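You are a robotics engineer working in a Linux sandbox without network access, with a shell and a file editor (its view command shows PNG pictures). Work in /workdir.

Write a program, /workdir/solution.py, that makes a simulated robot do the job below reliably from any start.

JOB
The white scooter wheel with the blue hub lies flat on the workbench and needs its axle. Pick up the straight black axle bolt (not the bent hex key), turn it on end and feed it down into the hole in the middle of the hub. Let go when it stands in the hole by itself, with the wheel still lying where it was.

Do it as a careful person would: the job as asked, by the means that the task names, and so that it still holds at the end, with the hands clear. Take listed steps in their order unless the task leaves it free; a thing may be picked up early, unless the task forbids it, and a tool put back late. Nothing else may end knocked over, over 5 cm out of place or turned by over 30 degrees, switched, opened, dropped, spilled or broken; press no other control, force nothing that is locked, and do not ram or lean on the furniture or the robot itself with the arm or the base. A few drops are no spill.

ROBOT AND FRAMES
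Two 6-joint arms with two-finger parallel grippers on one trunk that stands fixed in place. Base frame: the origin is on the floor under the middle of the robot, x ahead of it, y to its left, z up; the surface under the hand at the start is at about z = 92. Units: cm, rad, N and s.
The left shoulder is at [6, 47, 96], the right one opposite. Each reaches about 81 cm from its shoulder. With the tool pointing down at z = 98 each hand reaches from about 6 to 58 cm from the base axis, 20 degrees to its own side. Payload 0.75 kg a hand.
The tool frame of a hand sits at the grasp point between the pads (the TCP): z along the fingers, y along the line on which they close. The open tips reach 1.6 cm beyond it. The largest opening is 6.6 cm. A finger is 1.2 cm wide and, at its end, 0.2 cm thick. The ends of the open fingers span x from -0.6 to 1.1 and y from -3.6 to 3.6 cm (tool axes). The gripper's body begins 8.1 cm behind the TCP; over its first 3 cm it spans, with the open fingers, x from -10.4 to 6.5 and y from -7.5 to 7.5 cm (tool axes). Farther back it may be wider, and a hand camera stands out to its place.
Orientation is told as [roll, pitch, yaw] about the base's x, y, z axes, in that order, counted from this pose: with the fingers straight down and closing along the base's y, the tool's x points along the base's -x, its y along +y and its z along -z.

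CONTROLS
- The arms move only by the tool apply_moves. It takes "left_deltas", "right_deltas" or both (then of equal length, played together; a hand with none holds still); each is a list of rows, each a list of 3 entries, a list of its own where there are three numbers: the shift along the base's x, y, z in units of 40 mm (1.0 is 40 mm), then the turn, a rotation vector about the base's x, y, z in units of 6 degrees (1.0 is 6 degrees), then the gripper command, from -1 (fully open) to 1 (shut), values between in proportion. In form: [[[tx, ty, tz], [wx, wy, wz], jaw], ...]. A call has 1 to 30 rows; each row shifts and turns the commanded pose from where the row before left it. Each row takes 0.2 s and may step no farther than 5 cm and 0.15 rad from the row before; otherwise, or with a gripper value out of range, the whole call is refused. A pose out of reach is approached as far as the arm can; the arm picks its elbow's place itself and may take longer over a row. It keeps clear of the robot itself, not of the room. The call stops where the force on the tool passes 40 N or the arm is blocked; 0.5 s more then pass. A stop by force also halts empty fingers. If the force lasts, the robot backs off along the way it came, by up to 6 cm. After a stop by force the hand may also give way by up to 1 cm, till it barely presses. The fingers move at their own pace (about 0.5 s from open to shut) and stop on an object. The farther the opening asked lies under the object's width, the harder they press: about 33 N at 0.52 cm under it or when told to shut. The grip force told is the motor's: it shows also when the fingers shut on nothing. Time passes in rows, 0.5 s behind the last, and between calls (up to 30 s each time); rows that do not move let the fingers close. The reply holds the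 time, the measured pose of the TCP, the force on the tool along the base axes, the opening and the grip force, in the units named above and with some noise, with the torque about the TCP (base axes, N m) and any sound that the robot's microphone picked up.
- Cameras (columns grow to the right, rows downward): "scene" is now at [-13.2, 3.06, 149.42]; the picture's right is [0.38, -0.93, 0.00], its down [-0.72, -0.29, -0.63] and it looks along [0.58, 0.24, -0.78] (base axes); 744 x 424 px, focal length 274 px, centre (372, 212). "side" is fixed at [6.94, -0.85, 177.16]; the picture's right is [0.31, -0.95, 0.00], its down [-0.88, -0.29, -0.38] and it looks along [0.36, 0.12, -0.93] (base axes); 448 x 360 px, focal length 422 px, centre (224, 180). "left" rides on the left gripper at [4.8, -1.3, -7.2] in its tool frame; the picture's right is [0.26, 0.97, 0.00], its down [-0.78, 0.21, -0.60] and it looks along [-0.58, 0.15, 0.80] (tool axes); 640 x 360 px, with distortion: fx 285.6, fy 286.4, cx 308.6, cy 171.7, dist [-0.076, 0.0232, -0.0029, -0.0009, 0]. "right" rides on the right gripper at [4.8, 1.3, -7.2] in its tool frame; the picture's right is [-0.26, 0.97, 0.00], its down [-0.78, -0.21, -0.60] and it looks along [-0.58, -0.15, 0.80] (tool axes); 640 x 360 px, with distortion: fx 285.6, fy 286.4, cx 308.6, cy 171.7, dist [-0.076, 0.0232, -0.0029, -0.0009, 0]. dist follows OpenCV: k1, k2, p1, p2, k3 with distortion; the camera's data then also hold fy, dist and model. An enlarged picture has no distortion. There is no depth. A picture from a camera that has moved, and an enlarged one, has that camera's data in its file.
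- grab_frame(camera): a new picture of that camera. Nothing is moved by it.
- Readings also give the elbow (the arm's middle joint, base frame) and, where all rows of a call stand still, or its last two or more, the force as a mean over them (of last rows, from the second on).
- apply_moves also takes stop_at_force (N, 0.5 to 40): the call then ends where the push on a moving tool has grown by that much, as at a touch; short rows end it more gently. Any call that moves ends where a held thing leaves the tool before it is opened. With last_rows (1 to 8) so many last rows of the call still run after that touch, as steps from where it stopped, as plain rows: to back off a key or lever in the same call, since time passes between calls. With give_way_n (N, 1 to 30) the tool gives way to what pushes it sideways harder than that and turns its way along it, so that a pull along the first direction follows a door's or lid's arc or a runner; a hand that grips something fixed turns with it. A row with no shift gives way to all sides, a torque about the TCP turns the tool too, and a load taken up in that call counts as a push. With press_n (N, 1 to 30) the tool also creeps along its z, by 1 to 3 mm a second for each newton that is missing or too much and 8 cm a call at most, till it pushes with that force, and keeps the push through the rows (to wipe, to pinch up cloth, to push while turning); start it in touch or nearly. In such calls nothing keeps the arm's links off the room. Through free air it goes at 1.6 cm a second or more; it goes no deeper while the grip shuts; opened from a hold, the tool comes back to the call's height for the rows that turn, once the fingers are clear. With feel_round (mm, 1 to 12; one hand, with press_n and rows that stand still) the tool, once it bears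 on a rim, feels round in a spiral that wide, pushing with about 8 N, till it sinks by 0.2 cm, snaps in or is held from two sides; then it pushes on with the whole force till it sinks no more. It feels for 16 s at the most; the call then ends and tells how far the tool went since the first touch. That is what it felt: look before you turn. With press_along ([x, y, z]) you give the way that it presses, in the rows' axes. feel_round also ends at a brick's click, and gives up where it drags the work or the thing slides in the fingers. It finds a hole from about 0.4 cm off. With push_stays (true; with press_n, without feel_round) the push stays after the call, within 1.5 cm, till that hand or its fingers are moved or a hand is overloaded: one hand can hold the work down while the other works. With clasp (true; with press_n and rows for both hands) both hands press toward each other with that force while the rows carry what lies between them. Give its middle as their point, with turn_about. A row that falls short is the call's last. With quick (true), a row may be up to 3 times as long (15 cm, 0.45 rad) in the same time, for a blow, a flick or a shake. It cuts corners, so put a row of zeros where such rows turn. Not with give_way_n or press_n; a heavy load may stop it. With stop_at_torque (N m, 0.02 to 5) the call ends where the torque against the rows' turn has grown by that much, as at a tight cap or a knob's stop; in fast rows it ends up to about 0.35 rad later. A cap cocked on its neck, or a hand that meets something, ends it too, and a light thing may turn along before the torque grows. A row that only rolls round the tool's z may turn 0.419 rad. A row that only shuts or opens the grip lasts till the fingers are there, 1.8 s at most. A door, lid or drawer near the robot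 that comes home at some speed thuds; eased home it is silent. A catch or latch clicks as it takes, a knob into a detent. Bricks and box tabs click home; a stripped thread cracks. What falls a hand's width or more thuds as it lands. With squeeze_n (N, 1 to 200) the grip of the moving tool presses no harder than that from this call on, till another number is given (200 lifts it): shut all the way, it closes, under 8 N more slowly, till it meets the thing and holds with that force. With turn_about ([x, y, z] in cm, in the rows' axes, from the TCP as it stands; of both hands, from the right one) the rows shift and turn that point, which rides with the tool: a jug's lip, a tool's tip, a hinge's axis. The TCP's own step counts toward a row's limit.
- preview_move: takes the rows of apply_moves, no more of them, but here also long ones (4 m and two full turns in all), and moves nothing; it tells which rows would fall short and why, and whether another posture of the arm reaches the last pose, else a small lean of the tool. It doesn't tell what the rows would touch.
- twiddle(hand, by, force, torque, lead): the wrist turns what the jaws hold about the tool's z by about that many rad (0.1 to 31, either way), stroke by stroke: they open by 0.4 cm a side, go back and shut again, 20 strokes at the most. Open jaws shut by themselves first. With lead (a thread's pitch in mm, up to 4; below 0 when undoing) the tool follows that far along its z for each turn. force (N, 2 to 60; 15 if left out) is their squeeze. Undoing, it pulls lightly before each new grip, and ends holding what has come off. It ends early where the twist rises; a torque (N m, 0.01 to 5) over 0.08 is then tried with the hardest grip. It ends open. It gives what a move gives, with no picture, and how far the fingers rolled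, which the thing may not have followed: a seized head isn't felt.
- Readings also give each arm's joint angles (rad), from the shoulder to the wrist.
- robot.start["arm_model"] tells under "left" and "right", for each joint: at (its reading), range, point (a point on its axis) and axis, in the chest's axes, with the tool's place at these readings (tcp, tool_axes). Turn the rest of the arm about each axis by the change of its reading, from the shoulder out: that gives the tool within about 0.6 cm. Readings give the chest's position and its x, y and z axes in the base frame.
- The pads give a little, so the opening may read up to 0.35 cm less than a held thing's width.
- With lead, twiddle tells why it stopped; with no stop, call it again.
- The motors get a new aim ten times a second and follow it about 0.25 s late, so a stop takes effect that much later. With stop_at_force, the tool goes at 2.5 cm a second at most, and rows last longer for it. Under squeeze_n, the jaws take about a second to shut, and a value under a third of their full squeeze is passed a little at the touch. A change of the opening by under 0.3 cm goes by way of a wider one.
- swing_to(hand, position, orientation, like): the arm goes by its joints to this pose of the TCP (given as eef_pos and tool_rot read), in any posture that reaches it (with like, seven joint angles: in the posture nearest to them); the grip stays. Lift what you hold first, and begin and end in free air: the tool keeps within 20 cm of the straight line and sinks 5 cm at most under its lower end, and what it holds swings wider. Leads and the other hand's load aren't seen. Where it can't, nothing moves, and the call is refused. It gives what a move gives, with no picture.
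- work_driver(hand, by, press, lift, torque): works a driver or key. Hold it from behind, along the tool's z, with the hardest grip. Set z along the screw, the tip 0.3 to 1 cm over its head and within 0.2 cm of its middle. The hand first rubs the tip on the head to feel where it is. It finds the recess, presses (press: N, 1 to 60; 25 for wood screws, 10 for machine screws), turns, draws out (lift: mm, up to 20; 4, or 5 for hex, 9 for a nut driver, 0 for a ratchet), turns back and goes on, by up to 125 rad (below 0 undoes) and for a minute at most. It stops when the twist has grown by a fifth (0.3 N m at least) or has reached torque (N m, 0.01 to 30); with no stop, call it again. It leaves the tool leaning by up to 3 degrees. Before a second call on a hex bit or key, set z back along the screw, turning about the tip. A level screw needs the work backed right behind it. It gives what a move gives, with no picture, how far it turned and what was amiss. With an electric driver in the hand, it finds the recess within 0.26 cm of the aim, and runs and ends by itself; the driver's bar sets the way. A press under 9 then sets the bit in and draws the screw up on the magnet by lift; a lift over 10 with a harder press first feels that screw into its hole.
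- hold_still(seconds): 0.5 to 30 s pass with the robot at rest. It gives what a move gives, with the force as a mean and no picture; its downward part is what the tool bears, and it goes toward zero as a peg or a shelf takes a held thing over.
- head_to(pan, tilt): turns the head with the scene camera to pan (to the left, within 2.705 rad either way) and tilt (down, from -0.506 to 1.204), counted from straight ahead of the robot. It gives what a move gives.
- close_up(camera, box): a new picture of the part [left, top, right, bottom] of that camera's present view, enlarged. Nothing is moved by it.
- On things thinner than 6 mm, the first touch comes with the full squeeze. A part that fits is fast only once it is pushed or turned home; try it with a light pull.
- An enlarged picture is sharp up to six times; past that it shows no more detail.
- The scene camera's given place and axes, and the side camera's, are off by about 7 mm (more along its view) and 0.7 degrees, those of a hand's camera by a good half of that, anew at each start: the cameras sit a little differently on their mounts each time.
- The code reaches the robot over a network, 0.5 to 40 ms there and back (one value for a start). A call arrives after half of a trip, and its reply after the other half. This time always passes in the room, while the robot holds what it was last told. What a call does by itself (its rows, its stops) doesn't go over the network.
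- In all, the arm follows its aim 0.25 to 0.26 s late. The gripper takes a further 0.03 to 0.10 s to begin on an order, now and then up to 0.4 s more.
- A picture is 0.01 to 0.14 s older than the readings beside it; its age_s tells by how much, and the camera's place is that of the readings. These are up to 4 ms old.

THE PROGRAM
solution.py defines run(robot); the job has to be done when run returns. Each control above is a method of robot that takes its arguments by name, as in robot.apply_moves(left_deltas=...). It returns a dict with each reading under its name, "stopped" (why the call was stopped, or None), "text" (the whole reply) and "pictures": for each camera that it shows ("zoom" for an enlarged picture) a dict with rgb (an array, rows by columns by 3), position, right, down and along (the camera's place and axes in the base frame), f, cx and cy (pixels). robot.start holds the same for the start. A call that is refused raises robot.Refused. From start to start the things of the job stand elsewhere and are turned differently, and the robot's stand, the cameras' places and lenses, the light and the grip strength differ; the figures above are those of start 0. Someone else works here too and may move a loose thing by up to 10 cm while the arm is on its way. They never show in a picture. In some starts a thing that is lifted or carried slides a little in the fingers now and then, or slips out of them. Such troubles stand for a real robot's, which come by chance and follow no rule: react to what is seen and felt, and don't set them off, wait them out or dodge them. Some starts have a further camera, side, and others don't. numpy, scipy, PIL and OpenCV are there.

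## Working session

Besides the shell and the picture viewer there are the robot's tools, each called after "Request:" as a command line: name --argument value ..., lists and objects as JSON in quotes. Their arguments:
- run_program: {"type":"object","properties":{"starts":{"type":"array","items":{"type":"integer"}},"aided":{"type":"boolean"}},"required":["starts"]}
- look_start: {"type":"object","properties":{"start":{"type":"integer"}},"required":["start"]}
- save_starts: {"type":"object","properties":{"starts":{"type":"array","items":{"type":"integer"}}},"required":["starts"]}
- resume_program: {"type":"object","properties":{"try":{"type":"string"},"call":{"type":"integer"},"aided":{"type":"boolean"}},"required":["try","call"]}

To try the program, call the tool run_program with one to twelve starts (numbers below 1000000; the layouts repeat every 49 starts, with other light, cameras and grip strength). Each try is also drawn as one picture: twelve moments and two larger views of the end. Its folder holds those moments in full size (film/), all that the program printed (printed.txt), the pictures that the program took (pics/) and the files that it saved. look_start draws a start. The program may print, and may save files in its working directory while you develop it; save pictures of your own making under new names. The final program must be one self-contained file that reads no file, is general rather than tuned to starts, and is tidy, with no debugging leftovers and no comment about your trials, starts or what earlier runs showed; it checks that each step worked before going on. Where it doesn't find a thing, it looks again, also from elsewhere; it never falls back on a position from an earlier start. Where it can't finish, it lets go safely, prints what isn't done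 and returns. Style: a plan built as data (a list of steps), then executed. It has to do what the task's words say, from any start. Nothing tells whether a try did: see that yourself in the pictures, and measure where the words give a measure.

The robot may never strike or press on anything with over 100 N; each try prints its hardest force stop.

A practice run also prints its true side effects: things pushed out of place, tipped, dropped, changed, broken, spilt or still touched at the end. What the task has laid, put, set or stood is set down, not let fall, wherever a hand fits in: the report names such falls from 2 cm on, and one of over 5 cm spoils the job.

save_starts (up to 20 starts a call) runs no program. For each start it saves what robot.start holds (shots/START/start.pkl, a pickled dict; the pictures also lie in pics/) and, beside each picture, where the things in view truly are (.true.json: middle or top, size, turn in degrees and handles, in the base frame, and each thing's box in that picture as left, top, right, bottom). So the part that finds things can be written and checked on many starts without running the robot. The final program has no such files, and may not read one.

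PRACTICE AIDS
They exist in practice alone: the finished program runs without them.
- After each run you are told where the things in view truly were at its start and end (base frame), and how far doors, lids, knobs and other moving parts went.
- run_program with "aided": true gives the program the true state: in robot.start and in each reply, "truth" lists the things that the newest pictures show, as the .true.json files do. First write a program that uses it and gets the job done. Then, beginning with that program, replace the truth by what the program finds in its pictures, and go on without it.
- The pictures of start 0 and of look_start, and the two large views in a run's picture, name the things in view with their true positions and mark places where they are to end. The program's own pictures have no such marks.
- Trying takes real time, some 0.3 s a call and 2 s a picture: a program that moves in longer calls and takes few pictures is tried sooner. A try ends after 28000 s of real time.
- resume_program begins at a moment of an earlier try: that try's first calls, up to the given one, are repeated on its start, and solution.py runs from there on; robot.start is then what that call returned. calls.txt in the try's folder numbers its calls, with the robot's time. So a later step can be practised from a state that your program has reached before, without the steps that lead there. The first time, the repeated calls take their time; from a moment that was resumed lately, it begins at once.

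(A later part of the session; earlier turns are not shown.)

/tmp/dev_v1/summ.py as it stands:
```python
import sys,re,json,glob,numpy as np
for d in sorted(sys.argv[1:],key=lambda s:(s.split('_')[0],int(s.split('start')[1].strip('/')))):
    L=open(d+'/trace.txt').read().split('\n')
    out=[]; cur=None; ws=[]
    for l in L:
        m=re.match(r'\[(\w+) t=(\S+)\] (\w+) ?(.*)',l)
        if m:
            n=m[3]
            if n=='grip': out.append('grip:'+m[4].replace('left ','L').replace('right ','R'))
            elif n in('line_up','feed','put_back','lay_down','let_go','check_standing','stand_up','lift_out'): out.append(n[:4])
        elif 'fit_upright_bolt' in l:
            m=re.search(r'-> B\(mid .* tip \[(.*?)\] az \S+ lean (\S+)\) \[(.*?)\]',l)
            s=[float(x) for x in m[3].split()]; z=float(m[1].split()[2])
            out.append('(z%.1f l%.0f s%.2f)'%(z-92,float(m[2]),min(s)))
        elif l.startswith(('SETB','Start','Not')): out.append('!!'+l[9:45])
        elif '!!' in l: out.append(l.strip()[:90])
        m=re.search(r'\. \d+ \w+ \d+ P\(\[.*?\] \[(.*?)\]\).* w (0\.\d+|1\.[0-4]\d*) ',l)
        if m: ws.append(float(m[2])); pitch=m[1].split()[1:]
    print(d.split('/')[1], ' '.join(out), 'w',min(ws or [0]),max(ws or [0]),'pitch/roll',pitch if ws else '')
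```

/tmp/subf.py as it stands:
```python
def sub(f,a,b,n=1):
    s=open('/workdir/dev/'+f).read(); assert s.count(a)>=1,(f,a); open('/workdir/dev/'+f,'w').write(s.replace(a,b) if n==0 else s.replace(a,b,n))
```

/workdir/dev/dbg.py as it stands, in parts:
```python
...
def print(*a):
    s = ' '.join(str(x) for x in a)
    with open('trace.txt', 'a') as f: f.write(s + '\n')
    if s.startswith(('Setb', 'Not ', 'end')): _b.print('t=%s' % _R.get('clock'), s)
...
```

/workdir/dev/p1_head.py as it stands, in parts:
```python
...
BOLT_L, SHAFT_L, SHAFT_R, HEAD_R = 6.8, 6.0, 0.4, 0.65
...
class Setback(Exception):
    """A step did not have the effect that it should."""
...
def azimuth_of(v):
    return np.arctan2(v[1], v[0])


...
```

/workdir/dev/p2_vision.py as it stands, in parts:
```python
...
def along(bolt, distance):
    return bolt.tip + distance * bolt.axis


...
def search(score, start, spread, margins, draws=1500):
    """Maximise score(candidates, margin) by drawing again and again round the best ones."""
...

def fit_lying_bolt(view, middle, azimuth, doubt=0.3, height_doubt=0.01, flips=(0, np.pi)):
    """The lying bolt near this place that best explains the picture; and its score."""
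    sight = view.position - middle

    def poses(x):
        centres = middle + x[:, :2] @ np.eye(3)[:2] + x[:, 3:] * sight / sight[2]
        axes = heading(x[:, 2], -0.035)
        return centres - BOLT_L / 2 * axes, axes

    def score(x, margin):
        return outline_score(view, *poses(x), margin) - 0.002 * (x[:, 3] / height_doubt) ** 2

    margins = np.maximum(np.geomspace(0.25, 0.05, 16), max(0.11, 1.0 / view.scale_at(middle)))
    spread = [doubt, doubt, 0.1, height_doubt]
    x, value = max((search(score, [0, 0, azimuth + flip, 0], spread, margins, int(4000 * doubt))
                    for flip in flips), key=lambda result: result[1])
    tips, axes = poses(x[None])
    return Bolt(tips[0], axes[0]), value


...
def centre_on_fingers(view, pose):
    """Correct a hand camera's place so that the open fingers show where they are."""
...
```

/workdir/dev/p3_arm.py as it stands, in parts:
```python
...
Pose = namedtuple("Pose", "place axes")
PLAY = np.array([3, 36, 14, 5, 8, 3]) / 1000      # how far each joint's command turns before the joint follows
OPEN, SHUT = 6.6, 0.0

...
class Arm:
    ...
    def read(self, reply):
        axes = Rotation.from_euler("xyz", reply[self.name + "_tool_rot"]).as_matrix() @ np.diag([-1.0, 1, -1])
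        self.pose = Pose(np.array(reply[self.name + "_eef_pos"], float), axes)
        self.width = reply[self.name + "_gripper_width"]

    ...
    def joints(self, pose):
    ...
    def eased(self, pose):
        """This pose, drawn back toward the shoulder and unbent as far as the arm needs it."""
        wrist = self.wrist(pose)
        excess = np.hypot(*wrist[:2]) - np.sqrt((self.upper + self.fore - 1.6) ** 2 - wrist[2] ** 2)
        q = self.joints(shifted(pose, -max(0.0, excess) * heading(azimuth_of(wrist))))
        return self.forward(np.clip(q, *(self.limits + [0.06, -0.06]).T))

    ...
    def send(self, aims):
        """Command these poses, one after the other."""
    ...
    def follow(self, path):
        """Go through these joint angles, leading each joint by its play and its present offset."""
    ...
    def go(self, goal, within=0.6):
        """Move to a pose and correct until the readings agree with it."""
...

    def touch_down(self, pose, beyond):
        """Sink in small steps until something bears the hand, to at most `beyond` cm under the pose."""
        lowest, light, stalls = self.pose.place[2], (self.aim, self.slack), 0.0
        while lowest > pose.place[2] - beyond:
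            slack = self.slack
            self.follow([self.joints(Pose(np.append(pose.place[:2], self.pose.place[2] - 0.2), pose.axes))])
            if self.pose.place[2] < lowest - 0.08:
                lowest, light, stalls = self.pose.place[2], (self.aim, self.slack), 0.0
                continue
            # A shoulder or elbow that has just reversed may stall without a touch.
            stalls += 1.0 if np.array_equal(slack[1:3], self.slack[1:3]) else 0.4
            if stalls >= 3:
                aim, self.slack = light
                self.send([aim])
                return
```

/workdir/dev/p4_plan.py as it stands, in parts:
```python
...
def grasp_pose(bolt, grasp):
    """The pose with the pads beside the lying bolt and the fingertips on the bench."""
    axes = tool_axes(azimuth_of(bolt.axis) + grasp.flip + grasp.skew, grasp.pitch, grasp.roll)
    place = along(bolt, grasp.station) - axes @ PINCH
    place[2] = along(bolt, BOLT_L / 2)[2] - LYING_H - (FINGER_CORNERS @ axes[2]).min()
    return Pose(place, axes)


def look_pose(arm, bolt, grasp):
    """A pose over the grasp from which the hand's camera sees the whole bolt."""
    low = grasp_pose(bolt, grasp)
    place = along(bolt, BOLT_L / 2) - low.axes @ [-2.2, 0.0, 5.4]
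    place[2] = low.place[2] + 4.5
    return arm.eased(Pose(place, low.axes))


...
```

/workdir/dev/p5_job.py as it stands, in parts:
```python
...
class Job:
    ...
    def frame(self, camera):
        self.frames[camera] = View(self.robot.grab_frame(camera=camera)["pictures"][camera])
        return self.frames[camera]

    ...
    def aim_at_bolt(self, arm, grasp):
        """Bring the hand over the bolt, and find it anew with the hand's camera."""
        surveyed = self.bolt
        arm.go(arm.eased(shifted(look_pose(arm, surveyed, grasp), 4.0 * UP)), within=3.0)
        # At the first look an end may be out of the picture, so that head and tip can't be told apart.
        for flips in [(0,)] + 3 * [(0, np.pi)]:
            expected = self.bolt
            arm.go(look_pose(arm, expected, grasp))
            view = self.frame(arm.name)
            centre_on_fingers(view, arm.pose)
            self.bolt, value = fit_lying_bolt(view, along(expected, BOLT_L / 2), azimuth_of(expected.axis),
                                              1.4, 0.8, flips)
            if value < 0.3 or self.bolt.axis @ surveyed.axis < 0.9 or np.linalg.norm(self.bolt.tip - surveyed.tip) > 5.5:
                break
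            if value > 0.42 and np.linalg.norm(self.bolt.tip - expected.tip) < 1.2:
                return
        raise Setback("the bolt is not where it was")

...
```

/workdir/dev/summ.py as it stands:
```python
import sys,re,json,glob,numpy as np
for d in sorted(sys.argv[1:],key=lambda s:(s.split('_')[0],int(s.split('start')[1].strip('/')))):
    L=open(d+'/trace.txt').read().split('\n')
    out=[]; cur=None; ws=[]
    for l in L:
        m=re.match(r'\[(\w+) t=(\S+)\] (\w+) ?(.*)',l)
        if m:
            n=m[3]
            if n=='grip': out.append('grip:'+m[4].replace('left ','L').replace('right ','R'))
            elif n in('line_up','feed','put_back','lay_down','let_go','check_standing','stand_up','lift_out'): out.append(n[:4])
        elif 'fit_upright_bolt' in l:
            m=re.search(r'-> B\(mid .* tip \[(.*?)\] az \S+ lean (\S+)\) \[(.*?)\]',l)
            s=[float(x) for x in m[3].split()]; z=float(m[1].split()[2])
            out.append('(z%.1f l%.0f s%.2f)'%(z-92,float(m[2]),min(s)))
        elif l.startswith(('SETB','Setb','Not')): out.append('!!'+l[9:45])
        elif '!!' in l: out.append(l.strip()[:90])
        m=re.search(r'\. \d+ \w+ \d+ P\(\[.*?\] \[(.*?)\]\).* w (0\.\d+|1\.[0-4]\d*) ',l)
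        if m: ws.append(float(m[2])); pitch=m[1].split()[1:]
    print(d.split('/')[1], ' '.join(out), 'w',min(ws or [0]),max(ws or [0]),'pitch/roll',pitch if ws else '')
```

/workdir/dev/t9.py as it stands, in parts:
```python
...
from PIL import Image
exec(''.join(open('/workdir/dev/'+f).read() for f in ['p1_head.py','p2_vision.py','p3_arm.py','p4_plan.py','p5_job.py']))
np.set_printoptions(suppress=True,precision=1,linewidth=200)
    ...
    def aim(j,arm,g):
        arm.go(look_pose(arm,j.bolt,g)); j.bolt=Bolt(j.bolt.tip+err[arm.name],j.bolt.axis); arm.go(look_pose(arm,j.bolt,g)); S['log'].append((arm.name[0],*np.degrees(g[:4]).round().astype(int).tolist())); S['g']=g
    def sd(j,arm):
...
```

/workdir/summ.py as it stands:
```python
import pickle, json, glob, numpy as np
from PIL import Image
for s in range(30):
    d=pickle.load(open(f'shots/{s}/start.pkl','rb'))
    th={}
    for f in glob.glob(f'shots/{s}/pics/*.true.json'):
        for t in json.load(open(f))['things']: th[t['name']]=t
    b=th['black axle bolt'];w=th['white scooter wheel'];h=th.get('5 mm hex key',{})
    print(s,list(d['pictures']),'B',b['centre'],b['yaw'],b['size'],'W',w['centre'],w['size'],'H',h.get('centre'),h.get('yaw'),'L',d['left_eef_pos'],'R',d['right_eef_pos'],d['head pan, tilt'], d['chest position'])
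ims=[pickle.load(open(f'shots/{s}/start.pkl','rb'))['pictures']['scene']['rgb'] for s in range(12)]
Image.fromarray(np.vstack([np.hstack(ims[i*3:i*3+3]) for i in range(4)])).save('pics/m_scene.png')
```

```bash
cd /workdir && python3 dev/summ.py runs/015_* | cut -c1-420; echo; for s in 52 63 65 68 71 72; do echo == $s; grep -v '^      \.' runs/015_start$s/trace.txt | grep -B4 'Setback: the bolt is not where' | grep -E 'aim_at|fit_lying|Setb' | cut -c1-200; done
```

```text
015_start52 !!the bolt is not where it was. !!the bolt is not where it was. !!the bolt is not where it was. grip:RG(180,65,0,0) lay_ !!the bolt is not where it was. grip:RG(180,65,0,0) lay_ grip:LG(0,116,0,0) line (z4.5 l4 s0.65) (z3.3 l1 s0.64) feed (z0.2 l0 s0.46) let_ chec (z-0.0 l1 s0.69) w 0.56 0.65 pitch/roll ['26.5', '-2.8']
015_start54 grip:RG(0,116,0,0) line (z4.2 l8 s0.57) (z3.8 l3 s0.62) (z3.3 l1 s0.58) (z3.1 l0 s0.59) feed (z0.4 l2 s0.42) (z-0.1 l1 s0.43) let_ chec (z-0.1 l0 s0.69) w 0.57 0.57 pitch/roll ['22.5', '-0.3']
015_start63 !!the bolt is not where it was. grip:RG(0,77,0,0) lay_ grip:RG(0,116,0,0) line (z4.6 l6 s0.58) (z3.5 l1 s0.60) feed (z-0.1 l0 s0.44) let_ chec (z-0.0 l0 s0.70) w 0.58 0.64 pitch/roll ['30.3', '4.9']
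015_start64 grip:RG(0,90,0,0) lay_ grip:LG(0,116,0,0) line (z6.2 l3 s0.67) (z3.4 l1 s0.67) (z3.1 l1 s0.69) feed (z2.7 l0 s0.67) (z2.4 l1 s0.67) (z-0.0 l0 s0.46) let_ chec (z-0.1 l0 s0.71) w 0.57 0.69 pitch/roll ['30.5', '-2.3']
015_start65 !!the bolt is not where it was. grip:RG(0,65,0,0) lay_ grip:LG(0,116,0,0) line (z7.0 l12 s0.49) (z2.8 l2 s0.60) feed (z-0.1 l3 s0.46) let_ chec (z-0.1 l0 s0.68) w 0.66 0.68 pitch/roll ['37.1', '6.5']
015_start66 grip:RG(180,77,0,0) lay_ grip:LG(0,116,0,0) line (z5.2 l1 s0.57) (z3.2 l2 s0.56) feed (z0.2 l1 s0.42) let_ chec (z-0.0 l1 s0.68) w 0.58 0.64 pitch/roll ['27.5', '-1.4']
015_start67 grip:RG(0,65,0,0) !!the bolt is not between the fingers. grip:RG(180,103,0,0) lay_ grip:LG(0,116,0,0) !! 95 stopped in row 3 (left hand): the held thing left the tool; the commanded pose is no !!the left arm's move ended early: sto grip:LG(0,116,0,0) line (z5.2 l5 s0.53) (z3.6 l1 s0.56) feed (z-0.1 l2 s0.37) let_ chec (z-0.1 l0 s0.66) w 0.01 0.81 pitch/roll ['25.8', '-1.4']
015_start68 !!the bolt is not where it was. grip:RG(0,116,0,0) !!the bolt is not between the fingers. grip:RG(0,116,0,0) line (z6.4 l3 s0.62) (z3.5 l1 s0.62) feed (z-0.1 l3 s0.49) let_ chec (z-0.1 l0 s0.69) w 0.0 0.68 pitch/roll ['29.6', '3.2']
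015_start69 grip:RG(0,116,0,0) line (z5.0 l3 s0.66) (z3.5 l0 s0.66) feed (z-0.1 l2 s0.45) let_ chec (z-0.1 l0 s0.69) w 0.6 0.61 pitch/roll ['26.7', '-1.4']
015_start70 grip:RG(0,116,0,0) line (z5.6 l3 s0.67) (z3.4 l0 s0.63) feed (z-0.3 l3 s0.41) let_ chec (z-0.1 l0 s0.68) w 0.57 0.57 pitch/roll ['30.1', '0.4']
015_start71 !!the bolt is not where it was. grip:RG(0,65,0,0) lay_ grip:LG(0,116,0,0) line (z6.7 l3 s0.64) (z3.3 l0 s0.63) feed (z0.1 l1 s0.42) let_ chec (z-0.1 l1 s0.67) w 0.63 0.66 pitch/roll ['30.6', '-1.4']
015_start72 !!the bolt is not where it was. grip:LG(0,116,0,0) line (z6.8 l4 s0.47) (z3.5 l1 s0.60) feed (z0.1 l3 s0.44) let_ chec (z-0.0 l0 s0.70) w 0.65 0.65 pitch/roll ['31.', '-0.8']

== 52
[6 t=6.9] aim_at_bolt right G(180,55,0,0)
    9 fit_lying_bolt  -> B(mid [47.74 -7.28 94.39] tip [49.72 -4.52 94.27] az 54.3 lean 88.0) 0.49 | true (([49.8, -3.8, 92.6], 52.0, 1), [55.0, 22.0, 93.2])
Setback: the bolt is not where it was.
[15 t=22.7] aim_at_bolt right G(180,55,0,0)
    18 fit_lying_bolt  -> B(mid [47.71 -7.35 94.42] tip [49.69 -4.59 94.3 ] az 54.4 lean 88.0) 0.49 | true (([49.8, -3.8, 92.6], 52.0, 1), [55.0, 22.0, 93.2])
Setback: the bolt is not where it was.
[24 t=37.2] aim_at_bolt right G(180,65,0,0)
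    27 fit_lying_bolt  -> B(mid [47.82 -7.27 95.01] tip [49.85 -4.54 94.9 ] az 53.3 lean 88.0) 0.50 | true (([49.8, -3.8, 92.6], 52.0, 1), [55.0, 22.0, 93.2])
Setback: the bolt is not where it was.
    74 fit_lying_bolt  -> B(mid [41.25 -2.96 92.29] tip [44.4  -4.23 92.17] az -21.8 lean 88.0) 0.75 | true (([41.2, -4.1, 92.5], -22.0, 30), [55.0, 22.0, 93.2])
    76 fit_lying_bolt  -> B(mid [43.38  0.97 93.29] tip [40.6   2.92 93.17] az 145.1 lean 88.0) 0.14 | true (([38.2, -12.4, 92.5], -19.0, 30), [55.0, 22.0, 93.2])
Setback: the bolt is not where it was.
== 63
[6 t=4.7] aim_at_bolt right G(0,90,0,0)
    9 fit_lying_bolt  -> B(mid [ 50.95 -29.82  92.16] tip [ 47.96 -31.43  92.04] az -151.7 lean 88.0) 0.05 | true (([49.8, -20.1, 92.5], -138.0, 30), [50.0, -3.0, 93.2])
Setback: the bolt is not where it was.
== 65
    9 fit_lying_bolt  -> B(mid [39.69  7.23 91.16] tip [36.76  5.51 91.04] az -149.6 lean 88.0) 0.62 | true (([39.3, 7.1, 92.5], -151.0, 30), [50.0, 7.0, 93.2])
    11 fit_lying_bolt  -> B(mid [35.78  0.45 90.73] tip [33.19 -1.75 90.61] az -139.6 lean 88.0) 0.56 | true (([35.8, 1.8, 92.5], -151.0, 30), [50.0, 7.0, 93.2])
Setback: the bolt is not where it was.
== 68
[6 t=5.3] aim_at_bolt right G(0,116,0,0)
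    9 fit_lying_bolt  -> B(mid [ 37.92 -21.98  92.15] tip [ 39.87 -24.76  92.03] az -54.9 lean 88.0) 0.23 | true (([52.5, -26.3, 92.5], -76.0, 30), [55.0, 2.0, 93.2])
Setback: the bolt is not where it was.
== 71
[6 t=7.3] aim_at_bolt right G(0,116,0,0)
    9 fit_lying_bolt  -> B(mid [31.91 -9.39 93.64] tip [ 34.78 -11.21  93.52] az -32.4 lean 88.0) 0.17 | true (([43.5, -4.9, 92.5], -59.0, 30), [50.0, 7.0, 93.2])
Setback: the bolt is not where it was.
== 72
    10 fit_lying_bolt  -> B(mid [36.18  5.93 92.38] tip [33.52  3.81 92.26] az -141.3 lean 88.0) 0.69 | true (([36.5, 6.9, 92.5], -144.0, 30), [50.0, 22.0, 93.2])
    12 fit_lying_bolt  -> B(mid [37.4   9.86 92.36] tip [34.78  7.7  92.24] az -140.5 lean 88.0) 0.66 | true (([37.4, 10.0, 92.5], -143.0, 30), [50.0, 22.0, 93.2])
Setback: the bolt is not where it was.
```

```bash
cd /workdir && sed -n '/\] feed/,/let_go/p' runs/015_start64/trace.txt | grep -v register | cut -c1-190; grep -B7 -A1 'Setback: the bolt is not between\|Setback: the left' runs/015_start67/trace.txt runs/015_start68/trace.txt -h | cut -c1-200
```

```text
[85 t=93.3] feed left right -1.52
      . 86 left 1 P([49.47 -2.38 99.54] [-87.1  30.5  -2.2]) aim- [ 0.1  -0.17  1.2 ] w 0.69 F [12.8, -9.1, 2.8] ([49.8, -3.0, 98.1], 119.0, 89)
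      . 87 left 1 P([ 49.61  -2.21 100.  ] [-87.6  29.8  -2.3]) aim- [ 0.29 -0.22  1.07] w 0.69 F [-18.2, 12.6, -2.0] ([49.9, -2.9, 98.5], 141.0, 89)
      . 88 left 1 P([ 49.69  -2.25 100.1 ] [-87.2  29.7  -2.3]) aim- [ 0.28 -0.36  0.74] w 0.69 F [-18.3, 14.8, -2.1] ([50.0, -2.9, 98.6], 141.0, 89)
      . 89 left 1 P([ 49.63  -2.36 100.  ] [-87.   30.4  -2.5]) aim- [ 0.16 -0.27  0.6 ] w 0.69 F [-21.2, 15.6, -2.3] ([49.9, -3.0, 98.5], 129.0, 88)
      . 90 left 1 P([49.63 -2.4  99.87] [-87.5  30.1  -2. ]) aim- [0.15 0.05 0.03] w 0.69 F [1.5, -2.3, 4.9] ([49.9, -3.1, 98.4], 117.0, 89)
      . 91 left 1 P([49.65 -2.28 99.61] [-87.3  30.4  -3.1]) aim- [0.16 0.04 0.1 ] w 0.69 F [0.9, -2.4, 5.1] ([49.9, -2.9, 98.1], 143.0, 88)
      . 92 left 1 P([49.45 -2.62 99.59] [-87.4  30.4  -2.8]) aim- [0.12 0.07 1.15] w 0.69 F [10.0, -7.4, 3.1] ([49.7, -3.3, 98.1], 137.0, 88)
    94 fit_upright_bolt B(mid [49.04 -2.84 98.02] tip [49.02 -2.83 94.62] az 148.9 lean 0.3) -> B(mid [49.03 -2.83 98.06] tip [49.01 -2.84 94.66] az -154.1 lean 0.4) [0.68 0.67] | true (([49
      . 95 left 1 P([49.89 -2.12 99.72] [-86.8  30.1  -2. ]) aim- [-0.13  0.13  3.14] w 0.69 F [17.5, -13.9, -3.3] ([50.2, -2.8, 98.2], 113.0, 89)
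      . 96 left 1 P([49.56 -2.06 99.68] [-87.6  30.8  -2.1]) aim- [ 0.02 -0.44  1.12] w 0.69 F [-16.4, 12.1, -4.4] ([49.9, -2.7, 98.2], 110.0, 88)
      . 97 left 1 P([ 49.65  -2.33 100.11] [-87.2  30.1  -2.2]) aim- [ 0.17 -0.48  0.6 ] w 0.69 F [-16.7, 13.7, -0.7] ([49.9, -3.0, 98.6], 124.0, 89)
      . 98 left 1 P([ 49.59  -2.38 100.03] [-87.2  30.2  -2.3]) aim- [ 0.11 -0.35  0.37] w 0.69 F [-9.6, 8.7, 0.6] ([49.9, -3.0, 98.6], 125.0, 89)
      . 99 left 1 P([49.62 -2.37 99.78] [-87.5  31.1  -2.6]) aim- [ 0.16 -0.29  0.42] w 0.69 F [-21.3, 15.4, -2.5] ([49.9, -3.0, 98.3], 117.0, 88)
      . 100 left 1 P([49.55 -2.41 99.29] [-87.1  30.7  -2.8]) aim- [ 0.02 -0.14  1.45] w 0.69 F [15.0, -9.4, 2.5] ([49.8, -3.1, 97.8], 131.0, 88)
    102 fit_upright_bolt B(mid [49.13 -2.61 97.76] tip [49.11 -2.6  94.36] az 164.9 lean 0.4) -> B(mid [49.14 -2.64 97.77] tip [49.11 -2.63 94.37] az 153.1 lean 0.6) [0.67 0.67] | true (([49
      . 103 left 1 P([49.58 -2.31 98.92] [-87.6  30.2  -2.2]) aim- [0.24 0.02 1.62] w 0.69 F [8.5, -5.0, 0.9] ([49.9, -3.0, 97.4], 122.0, 89)
      . 104 left 1 P([49.63 -2.25 98.92] [-87.6  30.2  -2.1]) aim- [ 0.26 -0.01  1.42] w 0.69 F [10.3, -7.3, 1.3] ([49.9, -2.9, 97.4], 117.0, 89)
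      . 105 left 1 P([49.83 -2.2  98.8 ] [-86.6  30.6  -2.5]) aim- [ 0.09 -0.09  1.35] w 0.69 F [-1.1, 2.7, -1.4] ([50.1, -2.8, 97.3], 126.0, 88)
      . 106 left 1 P([49.64 -2.27 98.85] [-87.4  30.4  -1.9]) aim- [-0.06 -0.09  1.06] w 0.69 F [-0.9, 0.4, -0.2] ([50.0, -2.9, 97.4], 107.0, 89)
      . 107 left 1 P([49.61 -2.32 98.92] [-87.4  30.   -2.1]) aim- [-0.02 -0.04  0.79] w 0.69 F [-4.0, 1.9, 1.0] ([49.9, -3.0, 97.5], 122.0, 89)
      . 108 left 1 P([49.65 -2.33 99.12] [-87.4  30.2  -2.2]) aim- [ 0.17 -0.08  0.89] w 0.69 F [-18.5, 14.0, -2.0] ([50.0, -3.0, 97.6], 119.0, 89)
      . 109 left 1 P([49.75 -2.26 99.02] [-87.1  30.5  -2.2]) aim- [0.06 0.02 0.25] w 0.69 F [6.7, -4.9, 4.1] ([50.0, -2.9, 97.5], 116.0, 89)
      . 110 left 1 P([49.65 -2.25 98.53] [-87.1  30.4  -2.3]) aim- [ 0.05 -0.05  0.61] w 0.69 F [7.9, -4.6, 4.4] ([50.0, -2.9, 97.1], 120.0, 89)
      . 111 left 1 P([49.62 -2.29 98.51] [-87.1  30.2  -2.4]) aim- [ 0.08 -0.04  0.43] w 0.69 F [6.2, -4.3, 3.7] ([49.9, -2.9, 97.0], 129.0, 89)
      . 112 left 1 P([49.58 -2.2  98.38] [-87.5  30.6  -2. ]) aim- [ 0.18 -0.19  0.83] w 0.69 F [-13.0, 9.3, -0.5] ([49.9, -2.8, 96.9], 104.0, 89)
      . 113 left 1 P([49.63 -2.35 98.44] [-87.3  29.9  -2.2]) aim- [ 0.34 -0.17  0.66] w 0.69 F [-18.9, 15.6, -0.1] ([49.9, -3.0, 97.0], 130.0, 89)
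      . 114 left 1 P([49.74 -2.38 98.29] [-87.2  30.1  -2.1]) aim- [ 0.27 -0.03  0.54] w 0.69 F [-13.9, 9.7, 1.2] ([50.1, -3.0, 96.8], 119.0, 89)
      . 115 left 1 P([49.73 -2.27 97.99] [-87.2  30.6  -2.2]) aim- [0.02 0.1  0.08] w 0.69 F [3.1, -3.0, 4.6] ([50.0, -2.9, 96.5], 115.0, 88)
      . 116 left 1 P([49.59 -2.2  97.62] [-87.4  30.9  -2.5]) aim- [ 0.06 -0.02  0.32] w 0.69 F [5.9, -3.6, 4.5] ([49.9, -2.8, 96.1], 118.0, 88)
      . 117 left 1 P([49.58 -2.23 97.41] [-87.2  30.1  -2.4]) aim- [ 0.13 -0.07  0.33] w 0.69 F [6.7, -3.2, 4.3] ([49.9, -2.9, 95.9], 131.0, 89)
      . 118 left 1 P([49.65 -2.31 97.38] [-87.1  30.   -2.3]) aim- [ 0.33 -0.13  0.65] w 0.69 F [-20.7, 14.1, -1.4] ([50.0, -3.0, 95.9], 132.0, 89)
      . 119 left 1 P([49.59 -2.29 97.31] [-87.5  30.4  -2.2]) aim- [ 0.24 -0.11  0.5 ] w 0.69 F [-19.5, 13.7, -1.1] ([49.9, -2.9, 95.8], 118.0, 89)
      . 120 left 1 P([49.71 -2.24 97.1 ] [-87.2  30.5  -2. ]) aim- [ 0.13 -0.06  0.04] w 0.69 F [4.7, -2.7, 5.0] ([50.0, -2.9, 95.6], 107.0, 89)
      . 121 left 1 P([49.68 -2.25 96.92] [-87.1  30.5  -2.3]) aim- [ 0.1  -0.09  0.02] w 0.69 F [-1.6, 1.7, 3.8] ([50.0, -2.9, 95.4], 118.0, 88)
    123 fit_upright_bolt B(mid [49.28 -2.49 95.4 ] tip [49.28 -2.48 92.  ] az 105.3 lean 0.1) -> B(mid [49.32 -2.49 95.35] tip [49.32 -2.48 91.95] az 15.6 lean 0.1) [0.46 0.47] | true (([50.
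[123 t=121.5] let_go left
      . 23 right 1 P([42.52 -1.25 94.01] [ 7.1 64.9  0.2]) aim- [ 0.1   0.41 -0.61] w 2.82 F [0.2, -0.4, 5.2] 
      . 24 right 1 P([42.52 -1.24 94.  ] [ 7.2 64.8  0. ]) aim- [ 0.12  0.37 -0.8 ] w 2.79 F [3.2, 3.7, 7.9] 
      . 25 right 1 P([42.51 -1.26 93.97] [ 7.6 64.7 -0.2]) aim- [ 0.07  0.4  -1.01] w 2.79 F [-4.8, -5.3, 6.1] 
      . 26 right 1 P([42.46 -1.28 93.97] [ 7.6 65.  -0.3]) aim- [ 0.14  0.48 -0.37] w 2.79 F [-9.2, -15.5, -1.3] 
      . 27 right 3 P([42.46 -1.28 93.95] [ 7.6 65.  -0.4]) aim- [ 0.14  0.48 -0.35] w 0.62 F [-5.0, -9.4, 2.4] ([42.7, -1.9, 92.6], -177.0, 2)
      . 28 right 3 P([42.36 -1.14 98.88] [ 7.2 65.5 -0.4]) aim- [0.09 0.29 2.3 ] w 0.02 F [0.8, -0.3, -8.7] ([42.2, -3.4, 92.9], -165.0, 111)
     go right P([42.46 -1.28 99.  ] [ 7.6 65.  -0.4]) miss [-0.1   0.14 -0.12] [-0.1  0.5 -0.4] calls 1 w 0.02
Setback: the bolt is not between the fingers.
[28 t=32.9] park left
--
      . 92 left 1 P([39.54 -2.18 93.9 ] [ 77.  116.4   0.1]) aim- [ 0.25 -0.2  -0.01] w 2.79 F [6.8, -6.9, 7.4] 
      . 93 left 3 P([39.54 -2.14 93.9 ] [ 77.2 116.3   0.2]) aim- [ 0.25 -0.24 -0.01] w 0.67 F [-11.9, 13.3, -0.9] ([39.2, -3.5, 92.4], -105.0, 149)
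      . 94 left 3 P([39.74 -2.03 99.33] [ 77.  115.9  -0.4]) aim- [ 0.11 -0.33  0.07] w 0.81 F [-18.3, 21.4, -7.7] ([39.4, -3.4, 97.6], -105.0, 140)
     go left P([39.54 -2.14 99.  ] [ 77.2 116.3   0.2]) miss [0.2  0.11 0.33] [ 0.3 -0.6 -0.3] calls 1 w 0.81
[94 t=120.1] turn_on_end left -1.31
    !! 95 stopped in row 3 (left hand): the held thing left the tool; the commanded pose is now the measured one ['stopped in row 3 (left hand): the held thing left the tool; the commanded pose is now
      . 95 left 2 P([ 39.66  -1.93 100.96] [ 77.1 116.   -0.4]) aim- [0. 0. 0.] w 0.01 F [10.9, -13.0, 7.3] ([39.7, -3.7, 92.5], -103.0, 30)
Setback: the left arm's move ended early: stopped in row 3 (left hand): the held thing left the tool; the commanded pose is now the measured one.
[95 t=121.3] park left
--
      . 26 right 1 P([ 54.25 -25.62  93.81] [ 98.4 115.8  -0.2]) aim- [0.28 0.08 1.57] w 2.8 F [25.7, 18.0, 4.5] 
      . 27 right 1 P([ 54.47 -25.63  93.78] [ 98.5 115.7  -0.5]) aim- [ 0.28  0.11 -0.11] w 2.8 F [-22.1, -14.0, -0.8] 
      . 28 right 1 P([ 54.44 -25.63  93.78] [ 98.4 116.   -0.4]) aim- [-0.23 -0.21 -0.66] w 2.85 F [9.2, 5.8, 8.6] 
      . 29 right 1 P([ 54.43 -25.63  93.79] [ 98.3 116.   -0.5]) aim- [-0.17 -0.18  0.97] w 2.84 F [15.1, 11.0, 3.4] 
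      . 30 right 1 P([ 54.26 -25.69  93.79] [ 98.2 115.8  -0.3]) aim- [-0.15 -0.21  0.77] w 2.84 F [23.4, 15.9, 6.4] 
      . 31 right 1 P([ 54.25 -25.59  94.35] [ 97.9 115.6  -0.5]) aim- [0.21 0.15 1.23] w 2.77 F [-14.9, -10.5, -7.1] 
      . 32 right 3 P([ 54.26 -25.55  94.71] [ 98.1 115.7  -0.9]) aim- [0.2  0.11 0.87] w 0.0 F [-7.2, -4.3, -2.5] ([54.6, -27.4, 92.5], -80.0, 30)
Setback: the bolt is not between the fingers.
[32 t=40.6] park left
```

```bash
cd /workdir && python3 - <<'EOF'
import re,glob,numpy as np
from collections import Counter
C=Counter(); bad=[]
for f in sorted(glob.glob('/workdir/runs/01[035]_start*/trace.txt')+glob.glob('/workdir/runs/011_start*/trace.txt')):
    step=None; k=0
    for l in open(f):
        m=re.match(r'\[\w+ t=\S+\] (\w+)',l)
        if m: step=m[1]; k=0
        m=re.search(r'go \w+ P.* miss \[(.*?)\] \[(.*?)\] calls (\d+)',l)
        if m:
            k+=1
            if step=='line_up' or (step=='grip' and k<=2):
                miss=np.array(m[1].split(),float); C[step,int(m[3])]+=1
                if int(m[3])>=5: bad.append((f.split('/')[3][4:],step,miss.tolist()))
print(sorted(C.items()))
for b in bad: print(b)
EOF
sed -n '/\] grip/,/Setback/p' runs/015_start68/trace.txt | head -16 | cut -c1-170
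```

```text
[(('grip', 1), 128), (('grip', 2), 55), (('grip', 3), 9), (('grip', 4), 2), (('grip', 5), 2), (('line_up', 1), 12), (('line_up', 2), 26), (('line_up', 3), 9), (('line_up', 4), 6), (('line_up', 5), 10)]
('start17', 'line_up', [-0.04, -0.06, 0.19])
('start5', 'line_up', [-0.12, -0.03, 0.34])
('start20', 'line_up', [0.23, -0.05, 0.56])
('start51', 'line_up', [-0.18, -0.04, -0.04])
('start53', 'line_up', [-0.05, -0.04, 0.16])
('start54', 'line_up', [-0.05, 0.08, 0.33])
('start64', 'line_up', [0.18, 0.03, 0.15])
('start64', 'line_up', [0.07, 0.15, -0.22])
('start67', 'grip', [0.07, -0.12, -0.12])
('start67', 'grip', [-0.08, 0.05, -0.17])
('start70', 'line_up', [-0.01, 0.02, -0.24])
('start72', 'line_up', [-0.03, -0.01, 0.09])
[20 t=29.5] grip right G(0,116,0,0)
      . 21 right 3 P([ 54.36 -27.16  98.81] [ 99.2 116.   -0.1]) aim- [0.27 0.06 0.12] w 2.79 F [-3.0, -0.7, 2.8] 
      . 22 right 2 P([ 54.23 -25.98  95.77] [ 98.5 115.9   0.3]) aim- [ 0.15  0.5  -0.37] w 2.79 F [-4.7, -3.5, 1.8] 
      . 23 right 1 P([ 54.37 -25.68  95.78] [ 98.  115.8  -0.3]) aim- [0.18 0.45 0.01] w 2.79 F [-25.3, -16.8, -6.8] 
     go right P([ 54.29 -25.72  95.72] [ 98.3 116.    0. ]) miss [0.08 0.04 0.06] [ 0.3 -0.2 -0.3] calls 2 w 2.79
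      . 24 right 1 P([ 54.28 -25.65  94.22] [ 98.4 116.3   0.1]) aim- [0.15 0.34 1.6 ] w 2.79 F [25.3, 16.6, 3.3] 
     go right P([ 54.29 -25.72  94.32] [ 98.3 116.    0. ]) miss [-0.01  0.07 -0.1 ] [-0.3  0.1  0.1] calls 1 w 2.79
      . 25 right 1 P([ 54.22 -25.61  93.82] [ 98.  116.    0.1]) aim- [0.24 0.17 1.76] w 2.8 F [28.8, 18.1, 2.9] 
      . 26 right 1 P([ 54.25 -25.62  93.81] [ 98.4 115.8  -0.2]) aim- [0.28 0.08 1.57] w 2.8 F [25.7, 18.0, 4.5] 
      . 27 right 1 P([ 54.47 -25.63  93.78] [ 98.5 115.7  -0.5]) aim- [ 0.28  0.11 -0.11] w 2.8 F [-22.1, -14.0, -0.8] 
      . 28 right 1 P([ 54.44 -25.63  93.78] [ 98.4 116.   -0.4]) aim- [-0.23 -0.21 -0.66] w 2.85 F [9.2, 5.8, 8.6] 
      . 29 right 1 P([ 54.43 -25.63  93.79] [ 98.3 116.   -0.5]) aim- [-0.17 -0.18  0.97] w 2.84 F [15.1, 11.0, 3.4] 
      . 30 right 1 P([ 54.26 -25.69  93.79] [ 98.2 115.8  -0.3]) aim- [-0.15 -0.21  0.77] w 2.84 F [23.4, 15.9, 6.4] 
      . 31 right 1 P([ 54.25 -25.59  94.35] [ 97.9 115.6  -0.5]) aim- [0.21 0.15 1.23] w 2.77 F [-14.9, -10.5, -7.1] 
      . 32 right 3 P([ 54.26 -25.55  94.71] [ 98.1 115.7  -0.9]) aim- [0.2  0.11 0.87] w 0.0 F [-7.2, -4.3, -2.5] ([54.6, -27.4, 92.5], -80.0, 30)
Setback: the bolt is not between the fingers.
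```

```bash
cd /workdir && cat > /tmp/patch.py <<'EOF'
from subf import sub
s=open('/workdir/dev/p3_arm.py').read()
a=s.index('    def touch_down(')
s=s[:a]+'''    def step_down(self, pose):
        """Sink a little toward the line under the pose. Shoulder and elbow go on or wait,
        since reversing them would jog the hand. Returns whether one of them had to take up its play."""
        here, slack = self.joints(self.pose), self.slack
        level, lower = (self.joints(Pose(np.append(pose.place[:2], self.pose.place[2] - drop), pose.axes))
                        for drop in (0.0, 0.2))
        waits = UPPER_JOINTS & ((lower - here) * (lower - level) < 0)
        self.follow([np.where(waits, here, lower)])
        return np.any(UPPER_JOINTS & (slack != self.slack))

    def touch_down(self, pose, beyond):
        """Sink until something bears the hand, to at most `beyond` cm under the pose."""
        height, light, patience = self.pose.place[2], self.aim, 4
        for _ in range(80):
            if self.pose.place[2] <= pose.place[2] - beyond:
                return
            took_up_play = self.step_down(pose)
            patience -= 1
            if took_up_play or abs(self.pose.place[2] - height) > 0.08:
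                height, light, patience = self.pose.place[2], self.aim, 3 + took_up_play
            elif patience == 0:
                self.send([light])
                return


'''
open('/workdir/dev/p3_arm.py','w').write(s)
sub('p3_arm.py','OPEN, SHUT = 6.6, 0.0','UPPER_JOINTS = np.array([0, 1, 1, 0, 0, 0], bool)\nOPEN, SHUT = 6.6, 0.0')
sub('p2_vision.py',', flips=(0, np.pi)):\n    """The lying bolt near this place that best','):\n    """The lying bolt near this place, either way round, that best')
sub('p2_vision.py','for flip in flips), key','for flip in (0, np.pi)), key')
sub('p4_plan.py','''def look_pose(arm, bolt, grasp):
    """A pose over the grasp from which the hand's camera sees the whole bolt."""
    low = grasp_pose(bolt, grasp)
    place = along(bolt, BOLT_L / 2) - low.axes @ [-2.2, 0.0, 5.4]
    place[2] = low.place[2] + 4.5
    return arm.eased(Pose(place, low.axes))
''','''def look_pose(arm, bolt, grasp, higher=0.0):
    """A pose over the grasp from which the hand's camera sees the whole bolt."""
    low, middle = grasp_pose(bolt, grasp), along(bolt, BOLT_L / 2)
    place = middle - low.axes @ [-2.2, 0.0, 5.4]
    place[2] = low.place[2] + 4.5
    back = place + low.axes @ arm.camera - middle
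    return arm.eased(Pose(place + higher * back / back[2], low.axes))
''')
s=open('/workdir/dev/p5_job.py').read()
a=s.index('        surveyed = self.bolt\n'); b=s.index('        raise Setback("the bolt is not where it was")')
s=s[:a]+'''        surveyed = self.bolt
        for higher, height_doubt in [(3.5, 0.3)] + 3 * [(0.0, 0.8)]:
            expected = self.bolt
            arm.go(look_pose(arm, expected, grasp, higher))
            view = self.frame(arm.name)
            centre_on_fingers(view, arm.pose)
            self.bolt, value = fit_lying_bolt(view, along(expected, BOLT_L / 2), azimuth_of(expected.axis),
                                              1.4, height_doubt)
            moved = np.linalg.norm(self.bolt.tip - surveyed.tip) > 5.5 or self.bolt.axis @ surveyed.axis < 0.9
            if moved or value < 0.38:
                break
            if not higher and np.linalg.norm(self.bolt.tip - expected.tip) < 1.2:
                return
'''+s[b:]
open('/workdir/dev/p5_job.py','w').write(s)
sub('t9.py',"arm.go(look_pose(arm,j.bolt,g)); j.bolt=","arm.go(look_pose(arm,j.bolt,g,3.5)); j.bolt=")
EOF
python3 /tmp/patch.py; (timeout 550 python3 dev/t9.py 5 150 > /tmp/t9a.txt 2>&1 & timeout 550 python3 dev/t9.py 6 150 > /tmp/t9b.txt 2>&1; wait; cut -c1-230 /tmp/t9a.txt /tmp/t9b.txt); ./build.sh moves
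```

```text
Counter({'Done': 150, 'skew': 3, 'setb': 0}) [0. 0. 0. 0. 0. 0. 0. 0.]
Counter({'Done': 150, 'skew': 10, 'setb': 0}) [0. 0. 0. 0. 0. 0. 0. 0.]
```

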